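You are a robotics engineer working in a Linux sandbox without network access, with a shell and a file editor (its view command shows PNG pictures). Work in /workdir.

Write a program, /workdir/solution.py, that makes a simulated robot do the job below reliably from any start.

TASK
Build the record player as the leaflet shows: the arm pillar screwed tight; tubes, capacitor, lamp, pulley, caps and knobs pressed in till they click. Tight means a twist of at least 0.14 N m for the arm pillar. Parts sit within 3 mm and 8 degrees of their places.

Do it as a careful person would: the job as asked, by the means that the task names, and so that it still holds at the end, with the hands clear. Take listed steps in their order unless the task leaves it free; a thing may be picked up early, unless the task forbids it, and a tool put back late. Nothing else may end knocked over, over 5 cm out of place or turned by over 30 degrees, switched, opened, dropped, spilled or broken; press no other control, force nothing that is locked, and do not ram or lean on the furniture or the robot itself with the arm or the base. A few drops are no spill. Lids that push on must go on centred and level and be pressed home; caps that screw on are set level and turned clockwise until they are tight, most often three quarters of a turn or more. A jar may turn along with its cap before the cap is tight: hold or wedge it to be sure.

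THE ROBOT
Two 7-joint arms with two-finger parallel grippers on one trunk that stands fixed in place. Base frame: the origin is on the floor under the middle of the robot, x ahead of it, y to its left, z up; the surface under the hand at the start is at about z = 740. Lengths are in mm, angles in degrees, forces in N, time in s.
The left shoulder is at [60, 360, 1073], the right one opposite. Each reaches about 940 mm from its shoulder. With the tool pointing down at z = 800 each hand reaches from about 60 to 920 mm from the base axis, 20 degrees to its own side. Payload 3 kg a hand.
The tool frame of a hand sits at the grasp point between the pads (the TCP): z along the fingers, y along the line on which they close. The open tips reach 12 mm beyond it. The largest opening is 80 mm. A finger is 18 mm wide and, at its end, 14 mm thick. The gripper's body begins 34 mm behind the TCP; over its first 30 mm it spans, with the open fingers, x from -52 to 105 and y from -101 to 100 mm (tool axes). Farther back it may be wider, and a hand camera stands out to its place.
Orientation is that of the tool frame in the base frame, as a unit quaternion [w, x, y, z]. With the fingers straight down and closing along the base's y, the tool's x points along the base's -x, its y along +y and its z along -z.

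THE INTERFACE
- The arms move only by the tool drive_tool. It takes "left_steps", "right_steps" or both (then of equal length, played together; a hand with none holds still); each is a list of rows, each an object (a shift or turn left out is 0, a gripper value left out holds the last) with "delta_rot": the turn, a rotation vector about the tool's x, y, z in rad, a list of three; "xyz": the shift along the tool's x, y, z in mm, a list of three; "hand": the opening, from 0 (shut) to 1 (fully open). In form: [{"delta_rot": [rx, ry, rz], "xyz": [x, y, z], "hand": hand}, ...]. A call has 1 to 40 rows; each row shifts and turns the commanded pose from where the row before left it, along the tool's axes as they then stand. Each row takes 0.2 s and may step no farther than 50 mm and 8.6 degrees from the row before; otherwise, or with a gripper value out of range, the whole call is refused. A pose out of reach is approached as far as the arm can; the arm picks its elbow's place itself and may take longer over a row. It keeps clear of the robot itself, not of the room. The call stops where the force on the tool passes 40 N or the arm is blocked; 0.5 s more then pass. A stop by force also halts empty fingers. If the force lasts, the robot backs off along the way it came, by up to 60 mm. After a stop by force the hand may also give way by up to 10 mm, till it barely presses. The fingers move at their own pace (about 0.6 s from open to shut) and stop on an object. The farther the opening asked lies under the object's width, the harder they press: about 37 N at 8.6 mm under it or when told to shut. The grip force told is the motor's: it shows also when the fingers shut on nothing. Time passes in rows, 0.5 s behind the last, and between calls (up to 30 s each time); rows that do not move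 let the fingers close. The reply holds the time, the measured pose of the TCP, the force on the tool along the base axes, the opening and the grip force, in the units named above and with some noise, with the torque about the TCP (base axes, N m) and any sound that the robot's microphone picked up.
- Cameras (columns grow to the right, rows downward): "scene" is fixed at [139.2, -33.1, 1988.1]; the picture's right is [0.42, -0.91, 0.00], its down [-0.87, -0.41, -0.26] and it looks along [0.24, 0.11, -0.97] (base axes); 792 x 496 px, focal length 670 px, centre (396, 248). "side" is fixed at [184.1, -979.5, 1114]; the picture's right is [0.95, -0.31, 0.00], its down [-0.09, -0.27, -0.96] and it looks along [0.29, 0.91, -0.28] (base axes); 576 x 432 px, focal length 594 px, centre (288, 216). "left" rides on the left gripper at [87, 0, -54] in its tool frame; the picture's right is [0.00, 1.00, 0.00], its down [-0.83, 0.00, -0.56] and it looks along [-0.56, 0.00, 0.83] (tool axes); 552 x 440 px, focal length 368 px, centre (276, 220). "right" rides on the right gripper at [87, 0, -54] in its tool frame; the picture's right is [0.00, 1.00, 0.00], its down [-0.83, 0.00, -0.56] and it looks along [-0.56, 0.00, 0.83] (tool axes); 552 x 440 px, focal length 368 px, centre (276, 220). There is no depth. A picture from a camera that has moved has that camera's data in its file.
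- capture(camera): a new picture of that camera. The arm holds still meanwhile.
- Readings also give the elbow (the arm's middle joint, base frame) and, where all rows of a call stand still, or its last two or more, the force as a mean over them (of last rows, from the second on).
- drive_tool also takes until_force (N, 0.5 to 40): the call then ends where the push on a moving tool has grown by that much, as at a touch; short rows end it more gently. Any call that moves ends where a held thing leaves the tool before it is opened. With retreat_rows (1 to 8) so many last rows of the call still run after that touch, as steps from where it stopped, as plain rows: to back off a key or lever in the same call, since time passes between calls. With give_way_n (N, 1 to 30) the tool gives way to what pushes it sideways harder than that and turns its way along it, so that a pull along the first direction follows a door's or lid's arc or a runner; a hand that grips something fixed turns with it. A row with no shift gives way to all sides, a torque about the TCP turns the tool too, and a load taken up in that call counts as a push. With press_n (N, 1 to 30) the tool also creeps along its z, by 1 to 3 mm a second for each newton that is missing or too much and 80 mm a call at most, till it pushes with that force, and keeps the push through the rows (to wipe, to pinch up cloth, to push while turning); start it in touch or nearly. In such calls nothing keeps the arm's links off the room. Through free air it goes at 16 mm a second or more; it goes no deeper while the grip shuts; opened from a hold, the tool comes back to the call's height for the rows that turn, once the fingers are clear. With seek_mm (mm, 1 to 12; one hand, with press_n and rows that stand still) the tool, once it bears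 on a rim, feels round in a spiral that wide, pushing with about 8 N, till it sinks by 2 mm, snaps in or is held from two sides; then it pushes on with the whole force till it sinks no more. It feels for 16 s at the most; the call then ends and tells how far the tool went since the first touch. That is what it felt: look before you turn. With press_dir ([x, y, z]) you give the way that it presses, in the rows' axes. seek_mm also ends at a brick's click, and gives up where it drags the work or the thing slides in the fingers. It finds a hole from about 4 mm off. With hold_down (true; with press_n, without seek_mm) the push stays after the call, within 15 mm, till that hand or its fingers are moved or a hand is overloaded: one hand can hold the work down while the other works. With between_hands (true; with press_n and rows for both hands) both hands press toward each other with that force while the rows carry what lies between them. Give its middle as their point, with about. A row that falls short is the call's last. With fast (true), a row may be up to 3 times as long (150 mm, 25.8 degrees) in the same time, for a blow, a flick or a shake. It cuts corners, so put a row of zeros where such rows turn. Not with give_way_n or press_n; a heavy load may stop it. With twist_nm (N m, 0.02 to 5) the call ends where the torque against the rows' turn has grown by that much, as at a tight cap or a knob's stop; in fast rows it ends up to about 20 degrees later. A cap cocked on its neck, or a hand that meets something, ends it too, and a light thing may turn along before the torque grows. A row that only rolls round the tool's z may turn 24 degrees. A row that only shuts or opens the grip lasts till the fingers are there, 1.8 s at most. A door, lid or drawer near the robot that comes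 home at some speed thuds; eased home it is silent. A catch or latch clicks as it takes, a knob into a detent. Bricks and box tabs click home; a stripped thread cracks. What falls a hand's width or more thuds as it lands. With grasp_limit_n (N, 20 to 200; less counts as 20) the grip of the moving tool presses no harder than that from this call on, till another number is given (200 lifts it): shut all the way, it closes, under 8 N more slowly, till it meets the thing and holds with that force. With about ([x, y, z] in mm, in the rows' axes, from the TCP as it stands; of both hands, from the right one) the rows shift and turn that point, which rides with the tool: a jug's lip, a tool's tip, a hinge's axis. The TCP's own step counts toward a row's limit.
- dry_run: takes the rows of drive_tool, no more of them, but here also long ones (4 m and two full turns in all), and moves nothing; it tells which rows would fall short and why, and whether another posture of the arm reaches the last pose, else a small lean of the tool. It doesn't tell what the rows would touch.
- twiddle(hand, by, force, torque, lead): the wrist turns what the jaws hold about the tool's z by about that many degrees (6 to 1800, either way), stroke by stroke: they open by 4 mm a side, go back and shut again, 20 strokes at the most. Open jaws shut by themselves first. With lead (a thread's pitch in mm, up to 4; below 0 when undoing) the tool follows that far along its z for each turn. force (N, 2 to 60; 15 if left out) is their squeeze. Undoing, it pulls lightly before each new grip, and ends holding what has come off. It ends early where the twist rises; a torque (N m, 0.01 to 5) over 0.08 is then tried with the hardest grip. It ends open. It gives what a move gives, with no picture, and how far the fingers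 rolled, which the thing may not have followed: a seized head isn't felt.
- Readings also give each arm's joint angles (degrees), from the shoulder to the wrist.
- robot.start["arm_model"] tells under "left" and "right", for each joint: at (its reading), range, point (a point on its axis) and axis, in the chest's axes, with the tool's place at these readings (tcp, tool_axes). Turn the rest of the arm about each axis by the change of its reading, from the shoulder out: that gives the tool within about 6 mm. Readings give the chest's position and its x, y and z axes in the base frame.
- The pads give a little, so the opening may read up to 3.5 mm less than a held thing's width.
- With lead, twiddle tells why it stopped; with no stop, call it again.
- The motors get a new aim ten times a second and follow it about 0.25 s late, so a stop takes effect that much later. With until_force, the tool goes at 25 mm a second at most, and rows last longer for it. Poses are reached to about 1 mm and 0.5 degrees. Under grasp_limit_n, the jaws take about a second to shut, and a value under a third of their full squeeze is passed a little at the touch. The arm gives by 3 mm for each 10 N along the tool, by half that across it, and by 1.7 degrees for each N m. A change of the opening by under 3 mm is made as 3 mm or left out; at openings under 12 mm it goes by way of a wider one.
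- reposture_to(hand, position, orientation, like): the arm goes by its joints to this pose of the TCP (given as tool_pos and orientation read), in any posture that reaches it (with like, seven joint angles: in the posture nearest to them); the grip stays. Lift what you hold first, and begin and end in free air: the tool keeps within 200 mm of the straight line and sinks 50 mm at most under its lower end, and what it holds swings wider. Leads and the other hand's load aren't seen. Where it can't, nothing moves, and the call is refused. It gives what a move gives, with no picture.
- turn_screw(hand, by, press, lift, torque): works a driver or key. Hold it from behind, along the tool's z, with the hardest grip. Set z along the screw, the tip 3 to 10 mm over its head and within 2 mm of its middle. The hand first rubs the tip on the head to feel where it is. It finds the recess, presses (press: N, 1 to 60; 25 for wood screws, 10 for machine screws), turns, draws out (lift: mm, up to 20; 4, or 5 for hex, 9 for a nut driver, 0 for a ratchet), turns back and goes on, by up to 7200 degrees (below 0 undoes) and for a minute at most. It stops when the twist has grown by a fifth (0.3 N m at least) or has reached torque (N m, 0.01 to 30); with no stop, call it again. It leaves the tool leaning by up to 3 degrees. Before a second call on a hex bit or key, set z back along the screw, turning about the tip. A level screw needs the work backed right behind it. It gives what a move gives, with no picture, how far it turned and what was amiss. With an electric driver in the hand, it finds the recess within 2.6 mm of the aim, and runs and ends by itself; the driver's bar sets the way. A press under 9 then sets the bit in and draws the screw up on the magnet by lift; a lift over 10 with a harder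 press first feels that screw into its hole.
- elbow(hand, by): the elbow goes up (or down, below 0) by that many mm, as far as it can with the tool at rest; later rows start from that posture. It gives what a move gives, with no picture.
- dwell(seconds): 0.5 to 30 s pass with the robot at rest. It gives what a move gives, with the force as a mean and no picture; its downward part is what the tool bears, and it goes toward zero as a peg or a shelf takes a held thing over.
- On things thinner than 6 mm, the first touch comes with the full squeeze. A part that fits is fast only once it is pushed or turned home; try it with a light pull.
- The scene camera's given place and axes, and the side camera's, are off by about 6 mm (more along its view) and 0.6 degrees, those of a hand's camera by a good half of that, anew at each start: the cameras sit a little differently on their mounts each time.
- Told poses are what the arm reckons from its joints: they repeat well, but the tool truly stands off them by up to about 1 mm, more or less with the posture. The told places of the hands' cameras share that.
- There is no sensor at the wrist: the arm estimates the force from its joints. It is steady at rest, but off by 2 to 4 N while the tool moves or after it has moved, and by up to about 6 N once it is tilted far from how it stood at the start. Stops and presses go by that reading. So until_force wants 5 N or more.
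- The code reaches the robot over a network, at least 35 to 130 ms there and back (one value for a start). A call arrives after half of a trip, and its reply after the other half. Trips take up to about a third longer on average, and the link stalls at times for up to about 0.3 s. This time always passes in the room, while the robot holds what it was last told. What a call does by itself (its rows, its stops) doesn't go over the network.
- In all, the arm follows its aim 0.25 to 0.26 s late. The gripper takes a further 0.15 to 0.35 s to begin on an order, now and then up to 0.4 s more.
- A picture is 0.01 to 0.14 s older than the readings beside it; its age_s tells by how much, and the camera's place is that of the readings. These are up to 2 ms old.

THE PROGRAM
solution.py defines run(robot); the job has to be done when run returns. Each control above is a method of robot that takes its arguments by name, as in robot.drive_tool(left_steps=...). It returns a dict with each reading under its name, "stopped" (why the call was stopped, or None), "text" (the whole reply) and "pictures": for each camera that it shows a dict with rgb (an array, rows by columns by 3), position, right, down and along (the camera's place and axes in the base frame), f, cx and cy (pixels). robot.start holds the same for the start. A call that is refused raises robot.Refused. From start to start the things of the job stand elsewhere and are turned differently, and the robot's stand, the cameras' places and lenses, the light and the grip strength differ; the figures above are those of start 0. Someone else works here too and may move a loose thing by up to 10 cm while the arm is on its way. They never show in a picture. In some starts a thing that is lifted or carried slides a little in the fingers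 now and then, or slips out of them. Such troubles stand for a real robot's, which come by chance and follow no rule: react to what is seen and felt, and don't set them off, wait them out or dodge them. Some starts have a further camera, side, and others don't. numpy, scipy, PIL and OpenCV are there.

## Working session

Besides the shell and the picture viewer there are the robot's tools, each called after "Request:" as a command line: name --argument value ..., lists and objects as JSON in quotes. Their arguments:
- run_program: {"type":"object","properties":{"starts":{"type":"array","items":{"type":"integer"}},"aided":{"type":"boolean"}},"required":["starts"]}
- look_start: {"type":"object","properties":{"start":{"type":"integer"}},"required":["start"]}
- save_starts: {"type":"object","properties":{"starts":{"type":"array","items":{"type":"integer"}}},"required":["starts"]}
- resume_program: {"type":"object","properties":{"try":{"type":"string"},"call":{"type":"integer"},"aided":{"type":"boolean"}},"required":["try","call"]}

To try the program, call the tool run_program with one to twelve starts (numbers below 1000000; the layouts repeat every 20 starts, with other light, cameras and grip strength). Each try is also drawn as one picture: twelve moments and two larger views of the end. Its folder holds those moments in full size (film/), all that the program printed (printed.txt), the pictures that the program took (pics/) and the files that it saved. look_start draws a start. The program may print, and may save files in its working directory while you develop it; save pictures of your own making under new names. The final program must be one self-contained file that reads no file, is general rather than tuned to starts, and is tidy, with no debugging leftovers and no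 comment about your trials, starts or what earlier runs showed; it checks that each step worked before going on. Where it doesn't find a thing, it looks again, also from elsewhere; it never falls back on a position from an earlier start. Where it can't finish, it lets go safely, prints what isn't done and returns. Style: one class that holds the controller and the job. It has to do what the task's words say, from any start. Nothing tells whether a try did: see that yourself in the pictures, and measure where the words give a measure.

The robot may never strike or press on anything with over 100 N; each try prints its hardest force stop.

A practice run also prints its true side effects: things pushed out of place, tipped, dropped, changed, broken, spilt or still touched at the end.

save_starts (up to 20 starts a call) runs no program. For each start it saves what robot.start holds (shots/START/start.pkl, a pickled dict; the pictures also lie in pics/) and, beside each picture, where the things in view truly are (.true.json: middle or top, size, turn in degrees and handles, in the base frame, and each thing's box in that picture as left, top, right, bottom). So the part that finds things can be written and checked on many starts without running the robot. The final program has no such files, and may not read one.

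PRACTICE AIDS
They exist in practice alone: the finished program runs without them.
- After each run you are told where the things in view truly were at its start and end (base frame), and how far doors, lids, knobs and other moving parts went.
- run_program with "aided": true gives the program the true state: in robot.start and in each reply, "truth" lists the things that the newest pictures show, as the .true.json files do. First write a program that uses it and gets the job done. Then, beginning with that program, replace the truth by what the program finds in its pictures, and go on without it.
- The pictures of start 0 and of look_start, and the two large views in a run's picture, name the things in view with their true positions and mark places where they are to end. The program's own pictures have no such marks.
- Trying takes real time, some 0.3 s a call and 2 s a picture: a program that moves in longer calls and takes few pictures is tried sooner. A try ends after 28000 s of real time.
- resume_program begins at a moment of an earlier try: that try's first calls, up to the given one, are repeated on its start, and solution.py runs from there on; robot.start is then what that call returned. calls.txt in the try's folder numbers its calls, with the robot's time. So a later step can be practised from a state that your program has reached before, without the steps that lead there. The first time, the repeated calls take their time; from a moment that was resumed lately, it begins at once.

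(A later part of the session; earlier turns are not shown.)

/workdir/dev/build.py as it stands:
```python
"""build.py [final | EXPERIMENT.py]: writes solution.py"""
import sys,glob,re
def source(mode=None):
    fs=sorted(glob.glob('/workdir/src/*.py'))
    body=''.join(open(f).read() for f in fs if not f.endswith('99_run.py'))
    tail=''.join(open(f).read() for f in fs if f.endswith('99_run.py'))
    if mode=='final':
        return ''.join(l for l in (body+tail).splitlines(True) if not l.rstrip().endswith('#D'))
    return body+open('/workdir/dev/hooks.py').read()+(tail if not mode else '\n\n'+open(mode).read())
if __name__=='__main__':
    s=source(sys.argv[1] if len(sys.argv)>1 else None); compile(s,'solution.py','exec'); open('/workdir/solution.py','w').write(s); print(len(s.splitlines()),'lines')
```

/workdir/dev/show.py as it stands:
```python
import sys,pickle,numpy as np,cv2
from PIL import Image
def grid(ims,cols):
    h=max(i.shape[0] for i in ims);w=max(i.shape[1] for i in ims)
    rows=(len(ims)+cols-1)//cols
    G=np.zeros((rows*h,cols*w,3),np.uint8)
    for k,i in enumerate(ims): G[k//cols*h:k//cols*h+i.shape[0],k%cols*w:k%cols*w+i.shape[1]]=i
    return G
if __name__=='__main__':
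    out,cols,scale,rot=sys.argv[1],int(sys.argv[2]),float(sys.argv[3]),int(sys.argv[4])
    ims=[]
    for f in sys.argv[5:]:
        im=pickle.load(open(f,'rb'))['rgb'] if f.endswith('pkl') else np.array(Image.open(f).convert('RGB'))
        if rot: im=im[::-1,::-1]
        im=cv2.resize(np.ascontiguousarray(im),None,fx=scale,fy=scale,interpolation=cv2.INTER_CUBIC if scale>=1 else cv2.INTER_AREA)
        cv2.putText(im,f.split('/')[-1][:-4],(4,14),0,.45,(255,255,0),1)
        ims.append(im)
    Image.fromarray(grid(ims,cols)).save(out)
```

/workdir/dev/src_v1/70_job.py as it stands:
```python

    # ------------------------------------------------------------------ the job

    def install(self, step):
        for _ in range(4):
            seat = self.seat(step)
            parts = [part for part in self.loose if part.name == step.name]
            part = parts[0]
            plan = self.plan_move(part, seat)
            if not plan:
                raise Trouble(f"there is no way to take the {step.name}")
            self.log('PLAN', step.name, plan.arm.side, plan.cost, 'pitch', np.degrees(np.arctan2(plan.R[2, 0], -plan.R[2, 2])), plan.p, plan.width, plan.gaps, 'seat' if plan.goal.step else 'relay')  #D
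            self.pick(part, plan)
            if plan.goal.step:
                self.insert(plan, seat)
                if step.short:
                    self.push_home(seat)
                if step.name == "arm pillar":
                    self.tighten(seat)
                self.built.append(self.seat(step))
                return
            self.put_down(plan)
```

```bash
cd /workdir && cat src/50_plan.py src/70_job.py src/99_run.py dev/hooks.py
```

```text
    # ------------------------------------------------------------------ choosing grasps

    @cache
    def holds(self, name, from_below=False):
        """The ways to hold a kind of part, in groups of one orientation: the tool's poses in its frame."""
        model, groups = KINDS[name], []
        body = Record(shape=HAND, p=np.zeros(3), R=np.eye(3))
        surface = self.skin(model.shape[:3] if name == "platter" else model.shape, 3.0)
        pitches = range(95, 270, 5) if from_below else range(-10, 21, 5) if name == "platter" else range(-90, 91, 5)
        for grip in model.grips:
            fingers = Record(shape=mirrored(grip.width, FINGERTIP + STEM), p=np.zeros(3), R=np.eye(3))
            line = grip.at + np.outer(np.arange(grip.z0 + 0.25, grip.z1, 0.5), UP)
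            heights = np.arange(grip.z0, grip.z1 + 9, 1.0 if grip.z1 - grip.z0 < 22 else 2.5) - 8 * from_below
            shifts = np.stack(np.meshgrid([0.0, -2.5, 2.5, -5.0, 5.0, -7.0, 7.0], 0.0, heights), -1).reshape(-1, 3)
            places = grip.at + shifts @ turn("z", grip.yaw).T
            near = surface[np.linalg.norm(surface[:, :2] - grip.at[:2], axis=1) < 45]
            for pitch in pitches:
                R = turn("z", grip.yaw) @ turn("y", pitch) @ TOOL_DOWN
                local = (line - places[:, None]) @ R
                touch = (np.abs(local[..., 0]) < 8) & (local[..., 2] > -6) & (local[..., 2] < 11)
                length = touch.sum(1) / 2
                middle = (local * touch[..., None]).sum(1) / np.maximum(touch.sum(1), 1)[:, None]
                cost = grip.cost + 5 * np.exp(-(length - 4) / 2.5) + ((middle - [0, 0, 3]) ** 2).sum(1) / 40
                cost += np.abs(shifts[:, 0]) / 10 + places[:, 2] / 60 + min(abs(pitch - 4), 90) / 30
                good = np.flatnonzero(length >= 4)
                own = (near - places[good, None]) @ R
                good = good[(self.distance(own, [body], 5.0).min(1) > 4) & (self.distance(own, [fingers], 1.0).min(1) > -0.7)]
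                if len(good):
                    groups.append(Record(R=R, p=places[good], cost=cost[good], width=grip.width, firm=grip.cost < SHAKY))
        return sorted(groups, key=lambda group: group.cost.min())

    def rough_holds(self, part):
        """Holds askew or by the ends, which do for shifting a round part that lies on its side."""
        surface, groups = self.skin(part.shape, 2.0), []
        length, across = np.ptp(surface[:, 2]), np.ptp(surface[:, 0])
        middle = np.mean(self.bounds(part.shape), 0)
        shifts = np.stack(np.meshgrid([0.0, -3, 3, -5.5, 5.5], 0.0, -np.arange(0.0, 9.0)), -1).reshape(-1, 3)
        for skew in range(0, 360, 15):
            upright = turn("x", skew) @ turn("y", -90) @ TOOL_DOWN
            local = (surface - middle) @ upright
            between = local[np.abs(local[:, 0]) < 11, 1]
            if np.ptp(between) + 2 * GAP > 80 or length > 1.6 * across and 30 < min(skew % 180, -skew % 180) < 90:
                continue
            places = middle + upright[:, 1] * (between.min() + between.max()) / 2 + shifts @ upright.T
            cost = SHAKY + 3 * abs(math.sin(math.radians(2 * skew))) + np.abs(shifts) @ [0.4, 0, 0.25]
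            groups += [Record(R=upright @ turn("y", lean), p=places, cost=cost + abs(lean) / 24, width=np.ptp(between), firm=False)
                       for lean in (0, -8, 8, -15, 15, -22, 22, -32, 32)]
        return sorted(groups, key=lambda group: group.cost[0])

    @staticmethod
    def ways(part):
        """The orientations that come to the same for a resting part; on a free spot any heading will do."""
        symmetry, anyhow = KINDS[part.name].symmetry, getattr(part, "anyhow", False)
        headings = turn("z", np.arange(0, 360, 10.0)[:, None])
        if not symmetry and abs(part.R[2, 2]) > 0.9:
            return part.R @ headings
        if symmetry:
            ways = part.R @ turn("z", np.arange(0, 360, 360 / symmetry)[:, None])
        else:
            level = unit(np.cross(UP, part.R[:, 2]))
            rolls = np.add.outer([0, 180], [0] if anyhow else [0, -6, 6, -12, 12, -18, 18]).reshape(-1, 1)
            ways = np.column_stack([np.cross(level, part.R[:, 2]), level, part.R[:, 2]]) @ turn("z", rolls)
        return (headings[::2, None] @ ways).reshape(-1, 3, 3) if anyhow else ways

    def relief(self, middle, things, half=260):
        """The height of everything round a point, a cell to the mm, widened by each of the margins."""
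        eye = Record(p=np.r_[middle[:2], 1e5], R=np.diag([1.0, -1.0, -1.0]), f=1e5 - self.table, centre=np.full(2, half))
        pixels = np.stack(np.meshgrid(*[np.arange(2 * half + 1.0)] * 2), -1).reshape(-1, 2)
        depth = self.cast(eye, pixels, things)[0]
        heights = (eye.p[2] + depth * self.rays(eye, pixels)[:, 2]).reshape(2 * half + 1, -1).astype(np.float32)
        widened = {}
        for margin in (1, 2, 3, 5, 8, 12):
            disc = np.hypot(*np.mgrid[-margin:margin + 1, -margin:margin + 1]) <= margin + 0.5
            widened[margin] = cv2.dilate(heights, disc.astype(np.uint8))
        return Record(middle=middle, half=half, heights=widened, top=heights.max())

    @staticmethod
    def headroom(relief, margin, points):
        """How far the lowest of each set of points stays above the widened relief."""
        column = np.clip(points[..., 0] - relief.middle[0] + relief.half + 0.5, 0, 2 * relief.half).astype(int)
        row = np.clip(relief.middle[1] - points[..., 1] + relief.half + 0.5, 0, 2 * relief.half).astype(int)
        return (points[..., 2] - relief.heights[margin][row, column]).min(-1)

    @cache
    def finger_skin(self, opening):
        return self.skin(mirrored(opening, FINGERTIP + STEM), 4.5)

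    def crowding(self, relief, p, R, opening):
        """What it costs to bring the hand straight down to each of these places (inf where it would touch)."""
        cost = np.zeros(len(p))
        groups = [(self.hand_skin[::17], HAND_ROOM[:1]), (self.finger_skin(opening), FINGER_ROOM), (self.hand_skin, HAND_ROOM)]
        for points, levels in groups:
            points = points @ R.T
            points = points[points[:, 2] < relief.top + 12 - p[:, 2].min()]
            left = np.flatnonzero(np.isfinite(cost))
            if len(points) and len(left):
                placed = (p[left, None] + points).astype(np.float32)
                for margin, room, price in levels:
                    cost[left[self.headroom(relief, margin, placed) < room]] += price
        return cost

    def stations(self, part, relief, hold, unseen):
        """For each way round of a resting part and each place of a hold: the cost of having the hand there."""
        costs = []
        for R in self.ways(part):
            p, tool = part.p + hold.p @ R.T, R @ hold.R
            cost = np.full(len(p), np.inf)
            if tool[2, 2] < -0.1 and abs(tool[2, 1]) < 0.35:
                cost = self.crowding(relief, p, tool, hold.width + 2 * GAP) + 10 * abs(tool[2, 1])
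                if unseen and np.isfinite(cost).any():
                    eye = p + tool @ self.arms[0].camera.p + NEAR * UP
                    sight = eye[:, None] + np.linspace(0, 0.85, 25)[:, None] * (p - eye)[:, None]
                    cost += unseen * (self.headroom(relief, 2, sight) < 5)
            costs.append(cost)
        return np.array(costs)

    def plan(self, ends, holds, others, worst=np.inf, arms=None):
        """The cheapest way for one hand to hold a part in each of these poses in turn, or None."""
        reliefs, best = [self.relief(end.p, others) for end in ends], None
        for hold in map(copy, holds):
            costs = []
            for end, relief in zip(ends, reliefs):
                hopeful = hold.cost + sum(cost.min(0) for cost in costs) < worst
                hold.p, hold.cost, costs = hold.p[hopeful], hold.cost[hopeful], [cost[:, hopeful] for cost in costs]
                if hopeful.any():
                    costs.append(self.stations(end, relief, hold, 2.0 * (end is not ends[-1])))
            if len(hold.p) and (hold.cost + sum(cost.min(0) for cost in costs)).min() < worst:
                for arm in arms or self.arms:
                    found = self.best_postures(arm, hold, ends, costs, others)
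                    if found and found.cost < worst:
                        best, worst = found, found.cost
        if best:
            best.gaps = [self.widest_gap(best, end.p, way, relief) for end, way, relief in zip(ends, best.ways, reliefs)]
        return best

    def best_postures(self, arm, hold, ends, costs, others):
        """Adds the arm's part to the costs of a hold's stations, and picks the cheapest of them."""
        place, chosen = np.argmin(hold.cost + sum(cost.min(0) for cost in costs)), []
        for end, cost in zip(ends, costs):
            ways = self.ways(end)
            free = np.flatnonzero(np.isfinite(cost).any(1))
            p, R = end.p + ways[free] @ hold.p[place], ways[free] @ hold.R
            q, strain = self.postures(arm, p, R)
            above, reached = self.inverse(arm, p + HOVER * UP, R, q, 10)
            gaps = np.minimum(self.arm_gaps(arm, q, others), self.arm_gaps(arm, above, others))
            strain += self.strain(arm, above) / 2 + np.where(reached & (gaps > 8), 3 * np.exp(-np.abs(gaps) / 15), np.inf)
            total = cost[free] + (strain + self.blame(arm, p, R))[:, None]
            chosen.append((total.min(0), ways[free][total.argmin(0)], above[total.argmin(0)]))
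        total = hold.cost + sum(end[0] for end in chosen)
        place = total.argmin()
        if not np.isfinite(total[place]):
            return None
        return Record(arm=arm, cost=total[place], p=hold.p[place], R=hold.R, width=hold.width, firm=hold.firm, ends=ends,
                      ways=[end[1][place] for end in chosen], hovers=[end[2][place] for end in chosen])

    def blame(self, arm, p, R):
        """The further cost of poses of the tool like those in which something has gone wrong."""
        return 3.0 * sum((np.linalg.norm(p - failure.p, axis=1) < 25) & ((R * failure.R).sum((1, 2)) > 2.85)
                         for failure in self.failures if failure.arm is arm)

    def widest_gap(self, plan, place, way, relief):
        """The most room beside each pad that brings the fingers no nearer to anything than is safe."""
        gaps = [min(gap, (80 - plan.width) / 2) for gap in (8.0, 6.0, 4.5, GAP)]
        costs = [self.crowding(relief, (place + way @ plan.p)[None], way @ plan.R, plan.width + 2 * gap)[0] for gap in gaps]
        return next(gap for gap, cost in zip(gaps, costs) if cost <= costs[-1] + 0.35 and cost < np.inf or gap == gaps[-1])

    def free_spots(self, part, near, others):
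        """Open places on the table beside the chassis, the handiest first."""
        grid = np.stack(np.meshgrid(np.arange(-120, 121, 20), np.r_[-520:-279:20, 280:521:20], -DECK_HEIGHT), -1).reshape(-1, 3)
        spots = self.deck.p + grid @ self.deck.R.T
        room = self.distance(spots + 10 * UP, others, 250.0) - np.ptp(self.bounds(part.shape), axis=0).max() / 2
        merit = np.minimum(room, 100) - np.linalg.norm(spots - near, axis=1) / 20 - np.linalg.norm(grid - [-30, 0, 0], axis=1) / 30
        chosen = []
        for spot in spots[room > 5][np.argsort(-merit[room > 5])]:
            if len(chosen) < 5 and all(np.linalg.norm(spot - other) > 100 for other in chosen):
                chosen.append(spot)
        return chosen

    def rests(self, part, near, others, poses):
        """The part in each of the resting poses on each free spot."""
        spots = self.free_spots(part, near, others)
        return [Record(name=part.name, shape=part.shape, p=spot + height * UP, R=R, anyhow=True, step=None)
                for R, height in poses for spot in spots]

    def plan_shift(self, part, rest, others, worst=np.inf):
        """A plan to bring a part to a free spot, by whatever hold."""
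        holds = self.holds(part.name, part.R[2, 2] < -0.5)
        if not KINDS[part.name].symmetry and max(abs(part.R[2, 2]), abs(rest.R[2, 2])) < 0.9:
            holds = holds + self.rough_holds(part)
        return self.plan([part, rest], holds, others, worst)

    def plan_move(self, part, step):
        """A plan to the seat if there is a good one, else to a spot on the table from which it will go better."""
        others, goal = self.things(but=part), self.seat(step)
        goal.p = goal.p + (step.short or -1.5 * step.clicks) * UP
        firm = [hold for hold in self.holds(part.name) if hold.firm]
        best = self.plan([part, goal], firm, others)
        worst = best.cost - RELAY if best else np.inf
        poses = [pose for pose in self.resting_poses(part.name) if pose[0][2, 2] > max(part.R[2, 2] - 0.2, -0.5)]
        for rest in self.rests(part, part.p, others, poses[:1] if best else poses) if worst > 4 else ():
            second = self.plan([rest, goal], firm, others, worst)
            if second:
                rest.R, rest.anyhow = second.ways[0], False
            if second or not best and rest.R[2, 2] > part.R[2, 2] + 0.5:
                first = self.plan_shift(part, rest, others, worst - second.cost + SHAKY if second else np.inf)
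                if first:
                    first.then = second  #D
                    first.cost += RELAY + (second.cost if second else RELAY)
                    return first
        return best

    def plan_clearing(self, part):
        """A plan to take away the nearest loose neighbour of a part that the hand can't get at."""
        gaps = [(self.distance(self.middle(part)[None], [other], 200.0)[0], other) for other in self.loose if other is not part]
        for gap, other in sorted(gaps, key=lambda item: item[0]):
            others = self.things(but=other)
            for rest in self.rests(other, other.p, others, self.resting_poses(other.name)[:1]) if gap < 130 else ():
                plan = np.linalg.norm(rest.p - part.p) > 170 and self.plan_shift(other, rest, others)
                if plan:
                    return plan
        return None

    def seat(self, step):
        """The pose in which a step's part is to end."""
        base = next(thing for thing in [self.deck] + self.built if thing.name == step.on)
        return Record(name=step.name, shape=KINDS[step.name].shape, p=base.p + base.R @ step.place,
                      R=base.R @ turn("z", step.yaw), base=base, step=step, tight=False)

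    # ------------------------------------------------------------------ the job

    def get_bearings(self):
        """Finds the chassis, the leaflet and all the parts, and sets the cameras right."""
        self.park()
        for shift in (0, 60, -60):
            views = self.survey(shift)
            self.deck = self.find_deck(views) or self.deck
            self.leaflet = self.deck and self.find_leaflet(views)
            if self.leaflet:
                break
        if not self.deck:
            raise Trouble("the chassis isn't to be seen")
        self.surroundings = [Record(shape=SURROUNDINGS, p=self.deck.p, R=self.deck.R)]
        self.calibrate()
        for view in views:
            self.mount(view)
        close = self.scan()
        self.leaflet = self.find_leaflet(views + close) or self.leaflet
        self.take_stock(close, fallen=False)
        self.search(self.missing())

    def search(self, names):
        """Looks over the whole table from one side after another, till none of these parts is missing."""
        for yaw, slant in ((70, 24), (-70, 24), (0, 0), (0, 34)):
            if any(name in self.missing() for name in names):
                self.take_stock(self.scan(yaw, slant))

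    def choose(self, step):
        """The plan that best brings a step on: its part to the seat, to a handier spot, or a neighbour out of its way."""
        if not any(part.name == step.name for part in self.loose):
            self.search([step.name])
        parts = [part for part in self.loose if part.name == step.name]
        if not parts:
            raise Trouble(f"the {step.name} isn't to be found")
        plans = list(filter(None, [self.plan_move(part, step) for part in parts]))
        plans = plans or list(filter(None, map(self.plan_clearing, parts)))
        if not plans:
            self.attempt = Record(arm=None, p=self.middle(parts[0]), R=np.eye(3))
            self.forget(parts[0])
            raise Trouble(f"there is no way to take the {step.name}")
        return min(plans, key=lambda plan: plan.cost)

    def clear_hands(self):
        """Takes the hands up from wherever they are, and lays down what they hold."""
        for arm in self.arms:
            if self.path_gaps(arm, arm.q[None], self.other(arm).q)[0] < 40 and arm.p[2] < self.table + 250:
                self.rise(arm, HOVER)
            if arm.load:
                self.set_aside(arm)

    def install(self, step):
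        """Does one of the leaflet's steps; after a mishap it sees how things lie, and tries another way."""
        self.failures, self.heard, mishap, reason = [], "", None, "it never got to its seat"
        for _ in range(TRIES):
            self.attempt = None
            try:
                if mishap:
                    self.clear_hands()
                    self.take_stock(self.look_twice(mishap.p, 280, 15))
                    mishap = None
                if not (self.built and self.built[-1].step is step):
                    plan = self.choose(step)
                    self.log('PLAN', plan.ends[0].name, plan.arm.side, plan.cost, 'pitch', np.degrees(np.arctan2(plan.R[2, 0], -plan.R[2, 2])), plan.p, plan.width, np.array(plan.gaps), 'seat' if plan.ends[-1].step else 'relay')  #D
                    if not self.pick(plan.ends[0], plan):
                        continue
                    if not plan.ends[-1].step:
                        self.put_down(plan)
                        continue
                    self.insert(plan)
                return self.make_fast(self.built[-1])
            except Trouble as trouble:
                print(f"{step.name}: {trouble}")
                self.log('TROUBLE', step.name, trouble)  #D
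                self.failures += [self.attempt] * bool(self.attempt)
                mishap, reason = mishap or self.attempt or self.seat(step), trouble
        raise Trouble(reason)

    def build(self):
        """Does the whole job, and tells how it ended."""
        done = 0
        try:
            self.get_bearings()
            for step in STEPS:
                self.install(step)
                done += 1
        except Trouble as trouble:
            self.doubts.append(f"{trouble}; not fitted: {', '.join(step.name for step in STEPS[done:])}")
        try:
            self.clear_hands()
            self.final_look()  #D
            self.park()
        except Trouble as trouble:
            self.doubts.append(f"the hands couldn't be taken away: {trouble}")
        for doubt in self.doubts:
            print("Not done:", doubt)
        if not self.doubts:
            print(f"All {done} parts are fitted; the arm pillar was tightened to {TWIST} N m.")


def run(robot):
    RecordPlayerBuilder(robot).build()

    def keep(self, arm, reply, tag=''):
        import pickle, inspect
        self.n_shots = getattr(self, 'n_shots', 0) + 1
        names = [f.function for f in inspect.stack()[2:6]]
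        tag = tag or '_'.join([n for n in names if n not in ('look_from', 'look', '<listcomp>')][:2])
        pack = lambda t: t and dict(name=t.name, p=t.p.copy(), R=t.R.copy())
        d = dict(reply['pictures'][arm.side], cam=arm.side, width=arm.width, camera=dict(vars(arm.camera)), tool=(arm.p, arm.R), q=arm.q, table=self.table,
                 load=pack(arm.load), things=[pack(t) for t in self.things()], built=len(self.built), tag=tag, truth=reply.get('truth'))
        pickle.dump(d, open(f'shot_{self.n_shots:03d}_{tag}.pkl', 'wb'))
        if self.n_shots == 1:
            pickle.dump({k: v for k, v in self.robot.start.items()}, open('start.pkl', 'wb'))

    def log(self, *a):
        import time
        np.set_printoptions(precision=1, suppress=True, linewidth=200)
        with open('log.txt', 'a') as f:
            print(f'[{getattr(self, "n_shots", 0)} {getattr(self, "n_shots", 0) + getattr(self, "n_calls", 0)} {getattr(self, "clock", 0):.0f}s]', *[round(float(x), 2) if isinstance(x, (float, np.floating)) else x for x in a], file=f)

    def note(self, arm, tag, reply):
        lines = [l for l in reply['text'].splitlines() if not l.startswith(('left_', 'right_', 'time', 'chest', 'stops so')) and 'stopped in row' not in l and 'changed by' not in l and 'joints allow' not in l]
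        at = (self.carried(arm).p if arm.load else arm.p) - self.focus.p
        self.log('   ', tag, at, 'F', arm.force, 'w', arm.width, *lines)

    def watch(self, control, arguments, reply):
        self.n_calls = getattr(self, 'n_calls', 0) + 1
        self.clock = reply['time']
        heard = [l for l in reply['text'].splitlines() if l.startswith('heard')]
        if heard and 'snap' not in heard[0] or reply['stopped'] and 'until_force' not in arguments and control != 'twiddle':
            self.log('   !', control, reply['stopped'], *heard, [k for k in arguments if 'steps' not in k])

    def final_look(self):
        if self.deck:
            for yaw in (0, 90, -90):
                self.look_at(self.deck.p + [0, 0, 20], 300, yaw, 34)
```

```bash
cd /workdir && cat src/60_handle.py; cat dev/slides.py; cat dev/vis.py
```

```text
    # ------------------------------------------------------------------ taking and laying down

    def recheck(self, arm, part):
        """Looks at a part from the hand that is about to take it; tells whether it lies as was planned for."""
        view, others = self.look(arm), self.things(but=part)
        self.balance(view, others)
        found = [self.polish([view], part, others, 0.15)]
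        if found[0].sure < 0.55:
            pose = max(self.resting_poses(part.name), key=lambda pose: pose[0][2] @ part.R[2])
            found += self.candidates([view], part.name, [pose], others)
        seen = max(found, key=lambda new: new.sure - np.linalg.norm(new.p - part.p) / 1000)
        self.log('recheck', part.name, seen.sure, seen.share, seen.p - part.p, np.degrees(rotvec(seen.R @ part.R.T))[2], len(found))  #D
        if seen.sure < DOUBTFUL and seen.share < 0.75:
            self.forget(part)
            raise Trouble(f"the {part.name} isn't where it was")
        ways = self.ways(seen)
        seen.R = ways[(ways * part.R).sum((1, 2)).argmax()]
        shift, angle = self.middle(seen) - self.middle(part), rotvec(seen.R @ part.R.T)
        part.p, part.R = seen.p, seen.R
        return np.linalg.norm(shift) < 3.5 and np.degrees(np.linalg.norm(angle)) < 4

    def pick(self, part, plan):
        """Takes a part up; tells whether it did, or found that the part's pose calls for a new plan."""
        arm, part.R = plan.arm, plan.ways[0]
        self.attempt = Record(arm=arm, p=part.p + part.R @ plan.p, R=part.R @ plan.R)
        self.travel(arm, plan.hovers[0])
        self.set_opening(arm, plan.width + 2 * plan.gaps[0], grasp_limit_n=200)
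        for _ in range(2):
            if not self.recheck(arm, part):
                self.withdraw(arm, self.attempt.p[2])
                return False
            p, R = part.p + part.R @ plan.p, part.R @ plan.R
            self.approach(arm, p + NEAR * UP, R)
        self.aim(arm, p + NEAR * UP, R)
        if self.lower(arm, p, R) > 1.5:
            raise Trouble(f"the fingers met something beside the {part.name}")
        self.pause(arm, 2)
        load = Record(name=part.name, shape=part.shape, p=(part.p - arm.p) @ arm.R, R=plan.R.T)
        load.p[1] = (-plan.p @ plan.R)[1]
        self.log('at grasp', (arm.p - p) @ R, np.degrees(rotvec(R.T @ arm.R)))  #D
        self.set_opening(arm, 0)
        self.log('grip', arm.width, plan.width, arm.force)  #D
        if not (-3.5 < arm.width - plan.width < 2.5 if plan.firm else arm.width > 0.6 * plan.width):
            self.set_opening(arm, plan.width + 2 * plan.gaps[0])
            self.forget(part)
            raise Trouble(f"the fingers didn't close on the {part.name}")
        arm.load, load.width, load.gap = load, arm.width, plan.gaps[-1]
        self.forget(part)
        self.rise(arm, HOVER)
        return True

    def withdraw(self, arm, level):
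        """Brings the hand back to its waiting height above a level."""
        if arm.p[2] < level + HOVER - 5:
            self.rise(arm, level + HOVER - arm.p[2])

    @staticmethod
    def carried(arm):
        """The load in the base frame."""
        return Record(name=arm.load.name, shape=arm.load.shape, p=arm.p + arm.R @ arm.load.p, R=arm.R @ arm.load.R)

    @staticmethod
    def carrying(arm, goal, height):
        """The tool's pose that has the load at a height above the goal."""
        R = goal.R @ arm.load.R.T
        return goal.p + height * UP - R @ arm.load.p, R

    def edge_scores(self, view, part, shift, axes, reach, grain):
        """How well a part's edges lie on those of a picture, for a grid of shifts round a given one."""
        moved = copy(part)
        moved.p = part.p + shift
        edges = self.edges(view, moved, self.things() + [view.fingers], 5)
        grid = np.stack(np.meshgrid(np.arange(-reach, reach + 0.01, grain), np.arange(-reach, reach + 0.01, 0.3 * grain)), -1) @ axes
        if len(edges.points) < 5:
            return np.zeros(grid.shape[:2]), grid + shift
        pixels = self.project(view, edges.points[:, None] + grid.reshape(-1, 3))
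        (dx, dy), (nx, ny) = [self.sample(slope, pixels) for slope in view.slopes], edges.normals.T[:, :, None, None]
        sharp = np.linalg.norm(dx * nx + dy * ny, axis=-1) - np.linalg.norm(dy * nx - dx * ny, axis=-1)
        scores = (np.clip(sharp / 0.3, 0, 1) ** 0.7 * self.in_frame(view, pixels)).sum(0) / (len(pixels) + 5)
        return scores.reshape(grid.shape[:2]), grid + shift

    def see_slide(self, arm, view):
        """Finds how far the load has slid between the pads, if a picture plainly shows that it has."""
        part = self.carried(arm)
        away = unit(arm.R @ ((self.middle(part) - view.p) @ arm.R * [1, 0, 1]))
        axes = np.array([away, np.cross(away, arm.R[:, 1])])
        scores, shifts = self.edge_scores(view, part, np.zeros(3), axes, 13, 1.0)
        peaks = np.argwhere(scores == ndimage.maximum_filter(scores, (9, 5)))
        found = []
        for start in [np.zeros(3)] + [shifts[cell] for cell in sorted(map(tuple, peaks), key=lambda cell: -scores[cell])[:5]]:
            fine, near = self.edge_scores(view, part, start, axes, 1.2, 0.4)
            found.append((fine.max(), near.reshape(-1, 3)[fine.argmax()]))
        score, slide = max(found, key=lambda item: item[0])
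        self.log('slide', part.name, score, score - found[0][0], slide, arm.width)  #D
        if score < found[0][0] + 0.1 or np.linalg.norm(slide) < 2.5:
            return np.zeros(3)
        arm.load.p = arm.load.p + slide @ arm.R
        return slide

    def release(self, arm):
        """Lets go of the load and takes the hand up."""
        load, arm.load = arm.load, None
        self.set_opening(arm, load.width + 2 * load.gap + 1)
        self.rise(arm, HOVER)

    def put_down(self, plan):
        """Lays the load on a free spot of the table."""
        arm, rest = plan.arm, copy(plan.ends[-1])
        rest.R, arm.load.gap = plan.ways[-1], plan.gaps[-1]
        self.attempt = Record(arm=arm, p=rest.p + rest.R @ plan.p, R=rest.R @ plan.R)
        self.travel(arm, plan.hovers[-1])
        if plan.firm:
            self.see_slide(arm, self.look(arm))
        self.approach(arm, *self.carrying(arm, rest, 25))
        short = self.lower(arm, *self.carrying(arm, rest, -1.5), 6)
        self.log('put down', rest.p, short)  #D
        if short > 16:
            raise Trouble(f"something is in the way of laying down the {rest.name}")
        self.loose.append(self.carried(arm))
        self.loose[-1].p[2], self.loose[-1].R = rest.p[2], rest.R
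        self.release(arm)

    def set_aside(self, arm):
        """Lays down a load that can't go on to its seat, as it is held."""
        load, others = arm.load, self.things()
        hold = Record(R=load.R.T, p=-load.p[None] @ load.R, cost=np.zeros(1), width=load.width, firm=True)
        poses = sorted(self.resting_poses(load.name), key=lambda pose: -pose[0][2, 2])
        for rest in self.rests(load, arm.p, others, poses):
            plan = self.plan([rest], [hold], others, arms=[arm])
            if plan and not self.blame(arm, (rest.p + plan.ways[0] @ plan.p)[None], (plan.ways[0] @ plan.R)[None]):
                return self.put_down(plan)
        raise Trouble(f"there is nowhere to lay down the {load.name}")

    # ------------------------------------------------------------------ seating

    def see_seat(self, arm, view, seat):
        """Measures where the seat lies for this hand in this posture."""
        base = copy(seat.base)
        others = self.things(but=seat.base) + ([self.carried(arm)] if arm.load else [])
        share = self.fit([view], base, others, (1, 1, 0.2, 0, 0, 0 if seat.base is self.deck else 1), (6, 4, 3, 2, 1.5))
        self.log('seat', share, base.p + base.R @ seat.step.place - seat.p)  #D
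        if share > 0.4:
            seat.p = base.p + base.R @ seat.step.place

    def press(self, arm, force, calm, rows=10, **more):
        """Pushes straight down, yielding to what pushes the tool sideways more than it did in free air."""
        aside = (arm.force - calm) * [1, 1, 0]
        shift = unit(aside) * np.clip(0.15 * (np.linalg.norm(aside) - 3), 0, 1.5)
        steps = [{"xyz": (shift @ arm.R).tolist()}] + [{"xyz": [0, 0, 0]}] * (rows - 1)
        reply = self.drive(arm, steps, press_n=force, press_dir=(-arm.R[2]).tolist(), **more)
        self.note(arm, f'press {force}', reply)  #D

    def bear_down(self, arm, floor, step, calm):
        """Pushes ever harder till the part clicks, or the tool is down at the floor, or it sinks no more."""
        force, most = 12, 12 if step.screws else 30
        for _ in range(16):
            if self.clicked() or arm.p[2] < floor + (-4.0 if step.clicks else 0.7):
                break
            before = arm.p[2]
            self.press(arm, force, calm)
            sunk = before - arm.p[2]
            if force >= most and sunk < 0.3:
                break
            if sunk < 5:
                force = min(force + 6, most)
        reply = self.pause(arm, 3)
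        self.note(arm, 'after', reply)  #D

    def clicked(self):
        return "snap" in self.heard

    def insert(self, plan):
        """Brings the load onto its pin or into its socket, presses it down and lets it go."""
        arm, step = plan.arm, plan.ends[-1].step
        seat = self.seat(step)
        seat.R = plan.ways[-1]
        self.attempt = Record(arm=arm, p=seat.p + seat.R @ plan.p, R=seat.R @ plan.R)
        self.travel(arm, plan.hovers[-1])
        for height in (step.lead + 14, None):
            view = self.look(arm)
            slide = self.see_slide(arm, view)
            if np.hypot(*slide[:2]) > 2.5:
                raise Trouble(f"the {step.name} has slid in the fingers")
            if height:
                self.approach(arm, *self.carrying(arm, seat, height))
        self.see_seat(arm, view, seat)
        self.aim(arm, *self.carrying(arm, seat, step.lead + 4))
        calm, floor, self.heard = arm.force, self.carrying(arm, seat, 0)[0][2], ""
        self.focus = seat  #D
        self.built.append(self.seat(step))
        for height, stride in ((step.lead - 6, GENTLE), (5, CAUTIOUS), (-2, GENTLE)):
            height = max(height, step.short or -2)
            if arm.p[2] > floor + height + 0.5:
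                reply = self.glide(arm, *self.carrying(arm, seat, height), stride, until_force=8)
                self.note(arm, f'down {height:.1f} {bool(reply["stopped"])}', reply)  #D
                if reply["stopped"]:
                    break
        if arm.p[2] > floor + max(0.6 * step.lead, step.lead - 5, step.short + 1.5):
            self.press(arm, 12, arm.force, 1, seek_mm=3)
            if arm.p[2] > floor + step.lead - 1.5 and not self.clicked():
                self.built.pop()
                raise Trouble(f"the {step.name} stands on the rim of its seat")
        if not step.short:
            self.bear_down(arm, floor, step, calm)
        self.look(arm)  #D
        self.release(arm)

    def inspect(self, seat):
        """The part that should be on a seat, as it is seen from two sides."""
        views, others = self.look_twice(self.middle(seat), 190, 40), self.things(but=seat)
        for view in views:
            deck = copy(self.deck)
            if self.fit([view], deck, self.things(but=self.deck), (1, 1, 1, 0, 0, 0), (4, 3, 2)) > 0.4:
                view.p = view.p + self.deck.p - deck.p
            self.balance(view, others)
        found = []
        for height in np.arange(0, seat.step.lead + 2, 3):
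            part = copy(seat)
            part.p = seat.p + height * UP
            found.append(self.judge(views, part, others, (4, 3, 2, 2), (1.5, 1.5, 2, 2, 2, 2), 0.15))
        seen = max(found, key=lambda part: part.sure + part.share / 2)
        around = rotvec(seen.R @ seat.R.T) * [1, 1, bool(KINDS[seat.name].symmetry)]
        seen.height, seen.aside = (self.middle(seen) - self.middle(seat))[2], np.hypot(*(self.middle(seen) - self.middle(seat))[:2])
        seen.askew = np.degrees(np.linalg.norm(around))
        self.log('inspect', seat.name, seen.sure, seen.share, 'h', seen.height, 'aside', seen.aside, 'askew', seen.askew, np.array([f.sure for f in found]) * 100)  #D
        return seen

    def come_down_on(self, seat, height, opening):
        """Brings an upright hand to just above a height over a seat; gives the arm and the tool's pose at that height."""
        p, others = seat.p + height * UP, self.things(but=seat)
        relief, R = self.relief(p, others), turn("z", np.arange(0, 360, 10.0)[:, None]) @ TOOL_DOWN
        crowding, places = np.concatenate([self.crowding(relief, p[None], way, opening) for way in R]), np.tile(p, (len(R), 1))
        found = []
        for arm in self.arms:
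            q, cost = self.postures(arm, places, R)
            above, reached = self.inverse(arm, places + HOVER * UP, R, q, 10)
            cost += crowding + self.strain(arm, above) + self.blame(arm, places, R)
            cost[~reached | (self.arm_gaps(arm, q, others) < 8)] = np.inf
            found.append((cost.min(), arm, above[cost.argmin()], R[cost.argmin()]))
        cost, arm, q, R = min(found, key=lambda item: item[0])
        if not np.isfinite(cost):
            raise Trouble(f"the hand can't come down on the {seat.name}")
        self.attempt = Record(arm=arm, p=p, R=R)
        self.travel(arm, q)
        self.set_opening(arm, opening)
        self.approach(arm, p + 45 * UP, R)
        here = copy(seat)
        self.see_seat(arm, self.look(arm), here)
        return arm, here.p + height * UP, R

    def push_home(self, seat, height):
        """Presses with the fingertips on the top of a part that stands this high above its place."""
        top = max(solid.high[2] for solid in seat.shape if (solid.low[:2] < 15).all() and (solid.high[:2] > -15).all())
        arm, p, R = self.come_down_on(seat, height + top + TIP, 12.5 if seat.step.lead > top else 0.0)
        self.approach(arm, p + 8 * UP, R)
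        self.aim(arm, p + 6 * UP, R)
        calm = arm.force
        self.focus = Record(p=p - height * UP)  #D
        self.lower(arm, p - 2 * UP, R)
        self.log('top', arm.p - p)  #D
        self.bear_down(arm, p[2] - height, seat.step, calm)
        self.rise(arm, HOVER + height)

    def tighten(self, seat):
        """Turns the pillar down on its stud till the twist is reached; one that has seized early is undone first."""
        arm, p, R = self.come_down_on(seat, seat.shape[0].z1, 40.0)
        self.aim(arm, p + 40 * UP, R)
        if self.lower(arm, p, R) > 1.5:
            raise Trouble(f"the fingers met something beside the {seat.name}")
        if seat.tight:
            self.command("twiddle", hand=arm.side, by=-720, force=30, lead=-THREAD)
        for _ in range(3):
            reply = self.command("twiddle", hand=arm.side, by=900, force=30, torque=TWIST, lead=THREAD)
            self.focus = Record(p=p); self.note(arm, 'twiddle', reply)  #D
            seat.tight = "rose to the torque" in reply["text"]
            if seat.tight:
                break
        self.rise(arm, HOVER)

    def make_fast(self, seat):
        """Sees to it that a part which was let go on its seat has clicked, is tight or is seen to be down."""
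        step, before = seat.step, np.inf
        for _ in range(4):
            if step.clicks and self.clicked():
                return
            seen = self.inspect(seat)
            there = seen.sure > DOUBTFUL or seen.share > 0.6
            if not there or seen.aside > 2.7 or seen.askew > 6 or not step.screws and seen.height > max(before - 1, 1.5):
                self.built.pop()
                self.loose += [seen] * there
                raise Trouble(f"the {step.name} isn't on its seat")
            if seen.height < 1.5 and not step.clicks and seat.tight == step.screws:
                seat.R = turn("z", np.degrees(rotvec(seen.R @ seat.R.T)[2])) @ seat.R
                return
            before = seen.height
            if step.screws:
                self.tighten(seat)
            else:
                self.push_home(seat, seen.height)
        if not (step.clicks and self.clicked()):
            self.doubts.append(f"the {step.name} is in its place, but hasn't been felt or heard to go fully home")
"""slides.py RUN...: true in-hand pose of loads against the program's belief"""
from vis import *
SIZE={}
for r in sys.argv[1:]:
    print(r)
    for f in sorted(glob.glob(r+'/shot_*.pkl')):
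        d=pickle.load(open(f,'rb'))
        if not d['load'] or not d['truth']: continue
        L=d['load']; p,R=d['tool']; c=p+R@L['p']; Rl=R@L['R']
        T=[t for t in d['truth'] if TN.get(t['name'],t['name'])==L['name']]
        if not T: continue
        t=min(T,key=lambda t:np.linalg.norm(np.array(t['centre'])-c))
        h=max(t['size']) if KINDS[L['name']].lies else t['size'][2]
        lo,hi=RecordPlayerBuilder.bounds(KINDS[L['name']].shape)
        mid=c+Rl@((lo+hi)/2)
        print(os.path.basename(f)[5:8],L['name'],'err',np.round((np.array(t['centre'])-mid)@R,1),'tilt',t['tilt'],'believed',round(np.degrees(np.arccos(min(1,Rl[2,2]))),1),t['size'],'w',d['width'])
import sys,glob,pickle,time,os
os.environ['OMP_NUM_THREADS']='1'; os.environ['OPENBLAS_NUM_THREADS']='1'
sys.path.insert(0,'/workdir/dev')
from PIL import Image
from show import grid
import build
_s=build.source(); exec(compile(_s,'/workdir/dev/_all.py','exec')); open('/workdir/dev/_all.py','w').write(_s) if os.environ.get('ALL','1')=='1' else 0
np.set_printoptions(precision=2,suppress=True,linewidth=170)
TN={'output transformer':'transformer','platter bearing':'bearing','motor pulley':'pulley','amplifier tube':'tube','pilot lamp':'lamp'}
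def shape_of(n): return DECK if n=='chassis' else LEAFLET if n=='leaflet' else KINDS[n].shape
def unpack(t): return t and Record(name=t['name'],p=t['p'].copy(),R=t['R'].copy(),shape=shape_of(t['name']))
def builder(run):
    f=run+'/start.pkl' if os.path.exists(run+'/start.pkl') else run
    return RecordPlayerBuilder(Record(start=pickle.load(open(f,'rb')),Refused=KeyError))
def load(b,run,nums=None,state=False):
    out=[]
    for f in sorted(glob.glob(run+'/shot_*.pkl')):
        n=int(os.path.basename(f).split('_')[1])
        if nums is not None and n not in nums: continue
        d=pickle.load(open(f,'rb')); arm=b.arms[d['cam']=='right']; arm.width=d['width']; arm.p,arm.R=d['tool']; arm.q=d['q']
        if state:
            arm.camera=Record(**d['camera']); b.table=d['table']; T=[unpack(t) for t in d['things']]
            b.deck=([t for t in T if t.name=='chassis']+[None])[0]; b.leaflet=([t for t in T if t.name=='leaflet']+[None])[0]
            b.loose=[t for t in T if t.name in KINDS]; arm.load=unpack(d['load'])
        w=b.view_of(arm,d); w.tag=d['tag']; w.n=n; w.d=d; out.append(w)
    return out
def draw(b,w,things,others=[],s=2,crop=None,gamma=1):
    im=cv2.resize((255*(w.rgb/255)**gamma).astype('u1'),None,fx=s,fy=s,interpolation=cv2.INTER_CUBIC)
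    allp=[]
    for t in things:
        e=b.edges(w,t,[o for o in things+others+[w.fingers] if o is not t])
        if not len(e.pixels): continue
        off,st=b.match(w,e,2); allp.append(e.pixels)
        for p,o,k in zip(e.pixels,off,st):
            cv2.circle(im,tuple(np.round(((p+.5)*s-.5)*16).astype(int)),14,(0,255,0) if abs(o)<1 and k>.08 else (255,0,0),-1,cv2.LINE_AA,4)
    if crop and allp:
        c=(np.vstack(allp).min(0)+np.vstack(allp).max(0))/2*s
        im=cv2.getRectSubPix(im,(crop,crop),(float(round(c[0])),float(round(c[1]))))
    return im
def save(ims,cols,name='a'): Image.fromarray(grid(ims,cols)).save(f'/workdir/view/{name}.png')
def adjust(b,x,prior,model,n_views,reaches=(4,3,2,2,1.5),verbose=True):
    """model(x,k)->(view,thing,others); x refined by edge matches"""
    x=np.array(x,float); x0=x.copy(); prior=np.array(prior,float)
    for reach in reaches:
        Js,rs,ws=[],[],[]
        for k in range(n_views):
            w,t,o=model(x,k); e=b.edges(w,t,o)
            if not len(e.pixels): continue
            off,st=b.match(w,e,reach)
            eye=(w.p-t.p)@t.R; lo,hi=b.bounds(t.shape); step=3*np.linalg.norm(eye-(lo+hi)/2)/w.f
            n0=len(b.outline(t.shape,eye,step)[0])
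            J=np.zeros((len(off),len(x)))
            for i in np.flatnonzero(prior>0):
                for h in(1e-4,-1e-4):
                    y=x.copy(); y[i]+=h; w2,t2,_=model(y,k)
                    if t2.shape is t.shape and (t2.p==t.p).all() and (t2.R==t.R).all() and (w2.p==w.p).all() and (w2.R==w.R).all(): break
                    L=b.outline(t2.shape,(w2.p-t2.p)@t2.R,step)[0]
                    if len(L)==n0:
                        J[:,i]=((b.project(w2,L[e.index]@t2.R.T+t2.p)-e.pixels)*e.normals).sum(1)/h; break
            Js.append(J*prior); rs.append(off); ws.append(np.clip((st-.05)/.25,0,1))
        J=np.vstack(Js); r=np.concatenate(rs); tr=np.concatenate(ws); d=np.zeros(len(x)); tot=np.where(prior>0,(x-x0)/np.maximum(prior,1e-9),0)
        for width in reach*np.array([1,.6,.4,.3,.3]):
            wt=tr/(1+((r-J@d)/width)**2)**2
            H=J.T@(J*wt[:,None])+np.eye(len(x)); d=np.linalg.solve(H,J.T@(wt*r)-tot)
        x+=d*prior
        res=r-J@d
    if verbose: print('n',len(r),'rms',np.sqrt((wt*res**2).sum()/wt.sum()),'inl',np.mean((np.abs(res)<1)&(tr>0)))
    return x,np.sqrt(np.diag(np.linalg.inv(H)))*prior

def prepared(r):
    """builder with deck, calibration and leaflet from an e5-type run, and its scan views"""
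    b=builder(r); W=load(b,r,range(19,35),True); c=r+'/cal.pkl'
    if not os.path.exists(c):
        b.log=lambda *a: None
        pickle.dump(b.find_leaflet(W+load(b,r,range(1,19))),open(c,'wb')); del b.log
    b.leaflet=pickle.load(open(c,'rb'))
    return b,W
```

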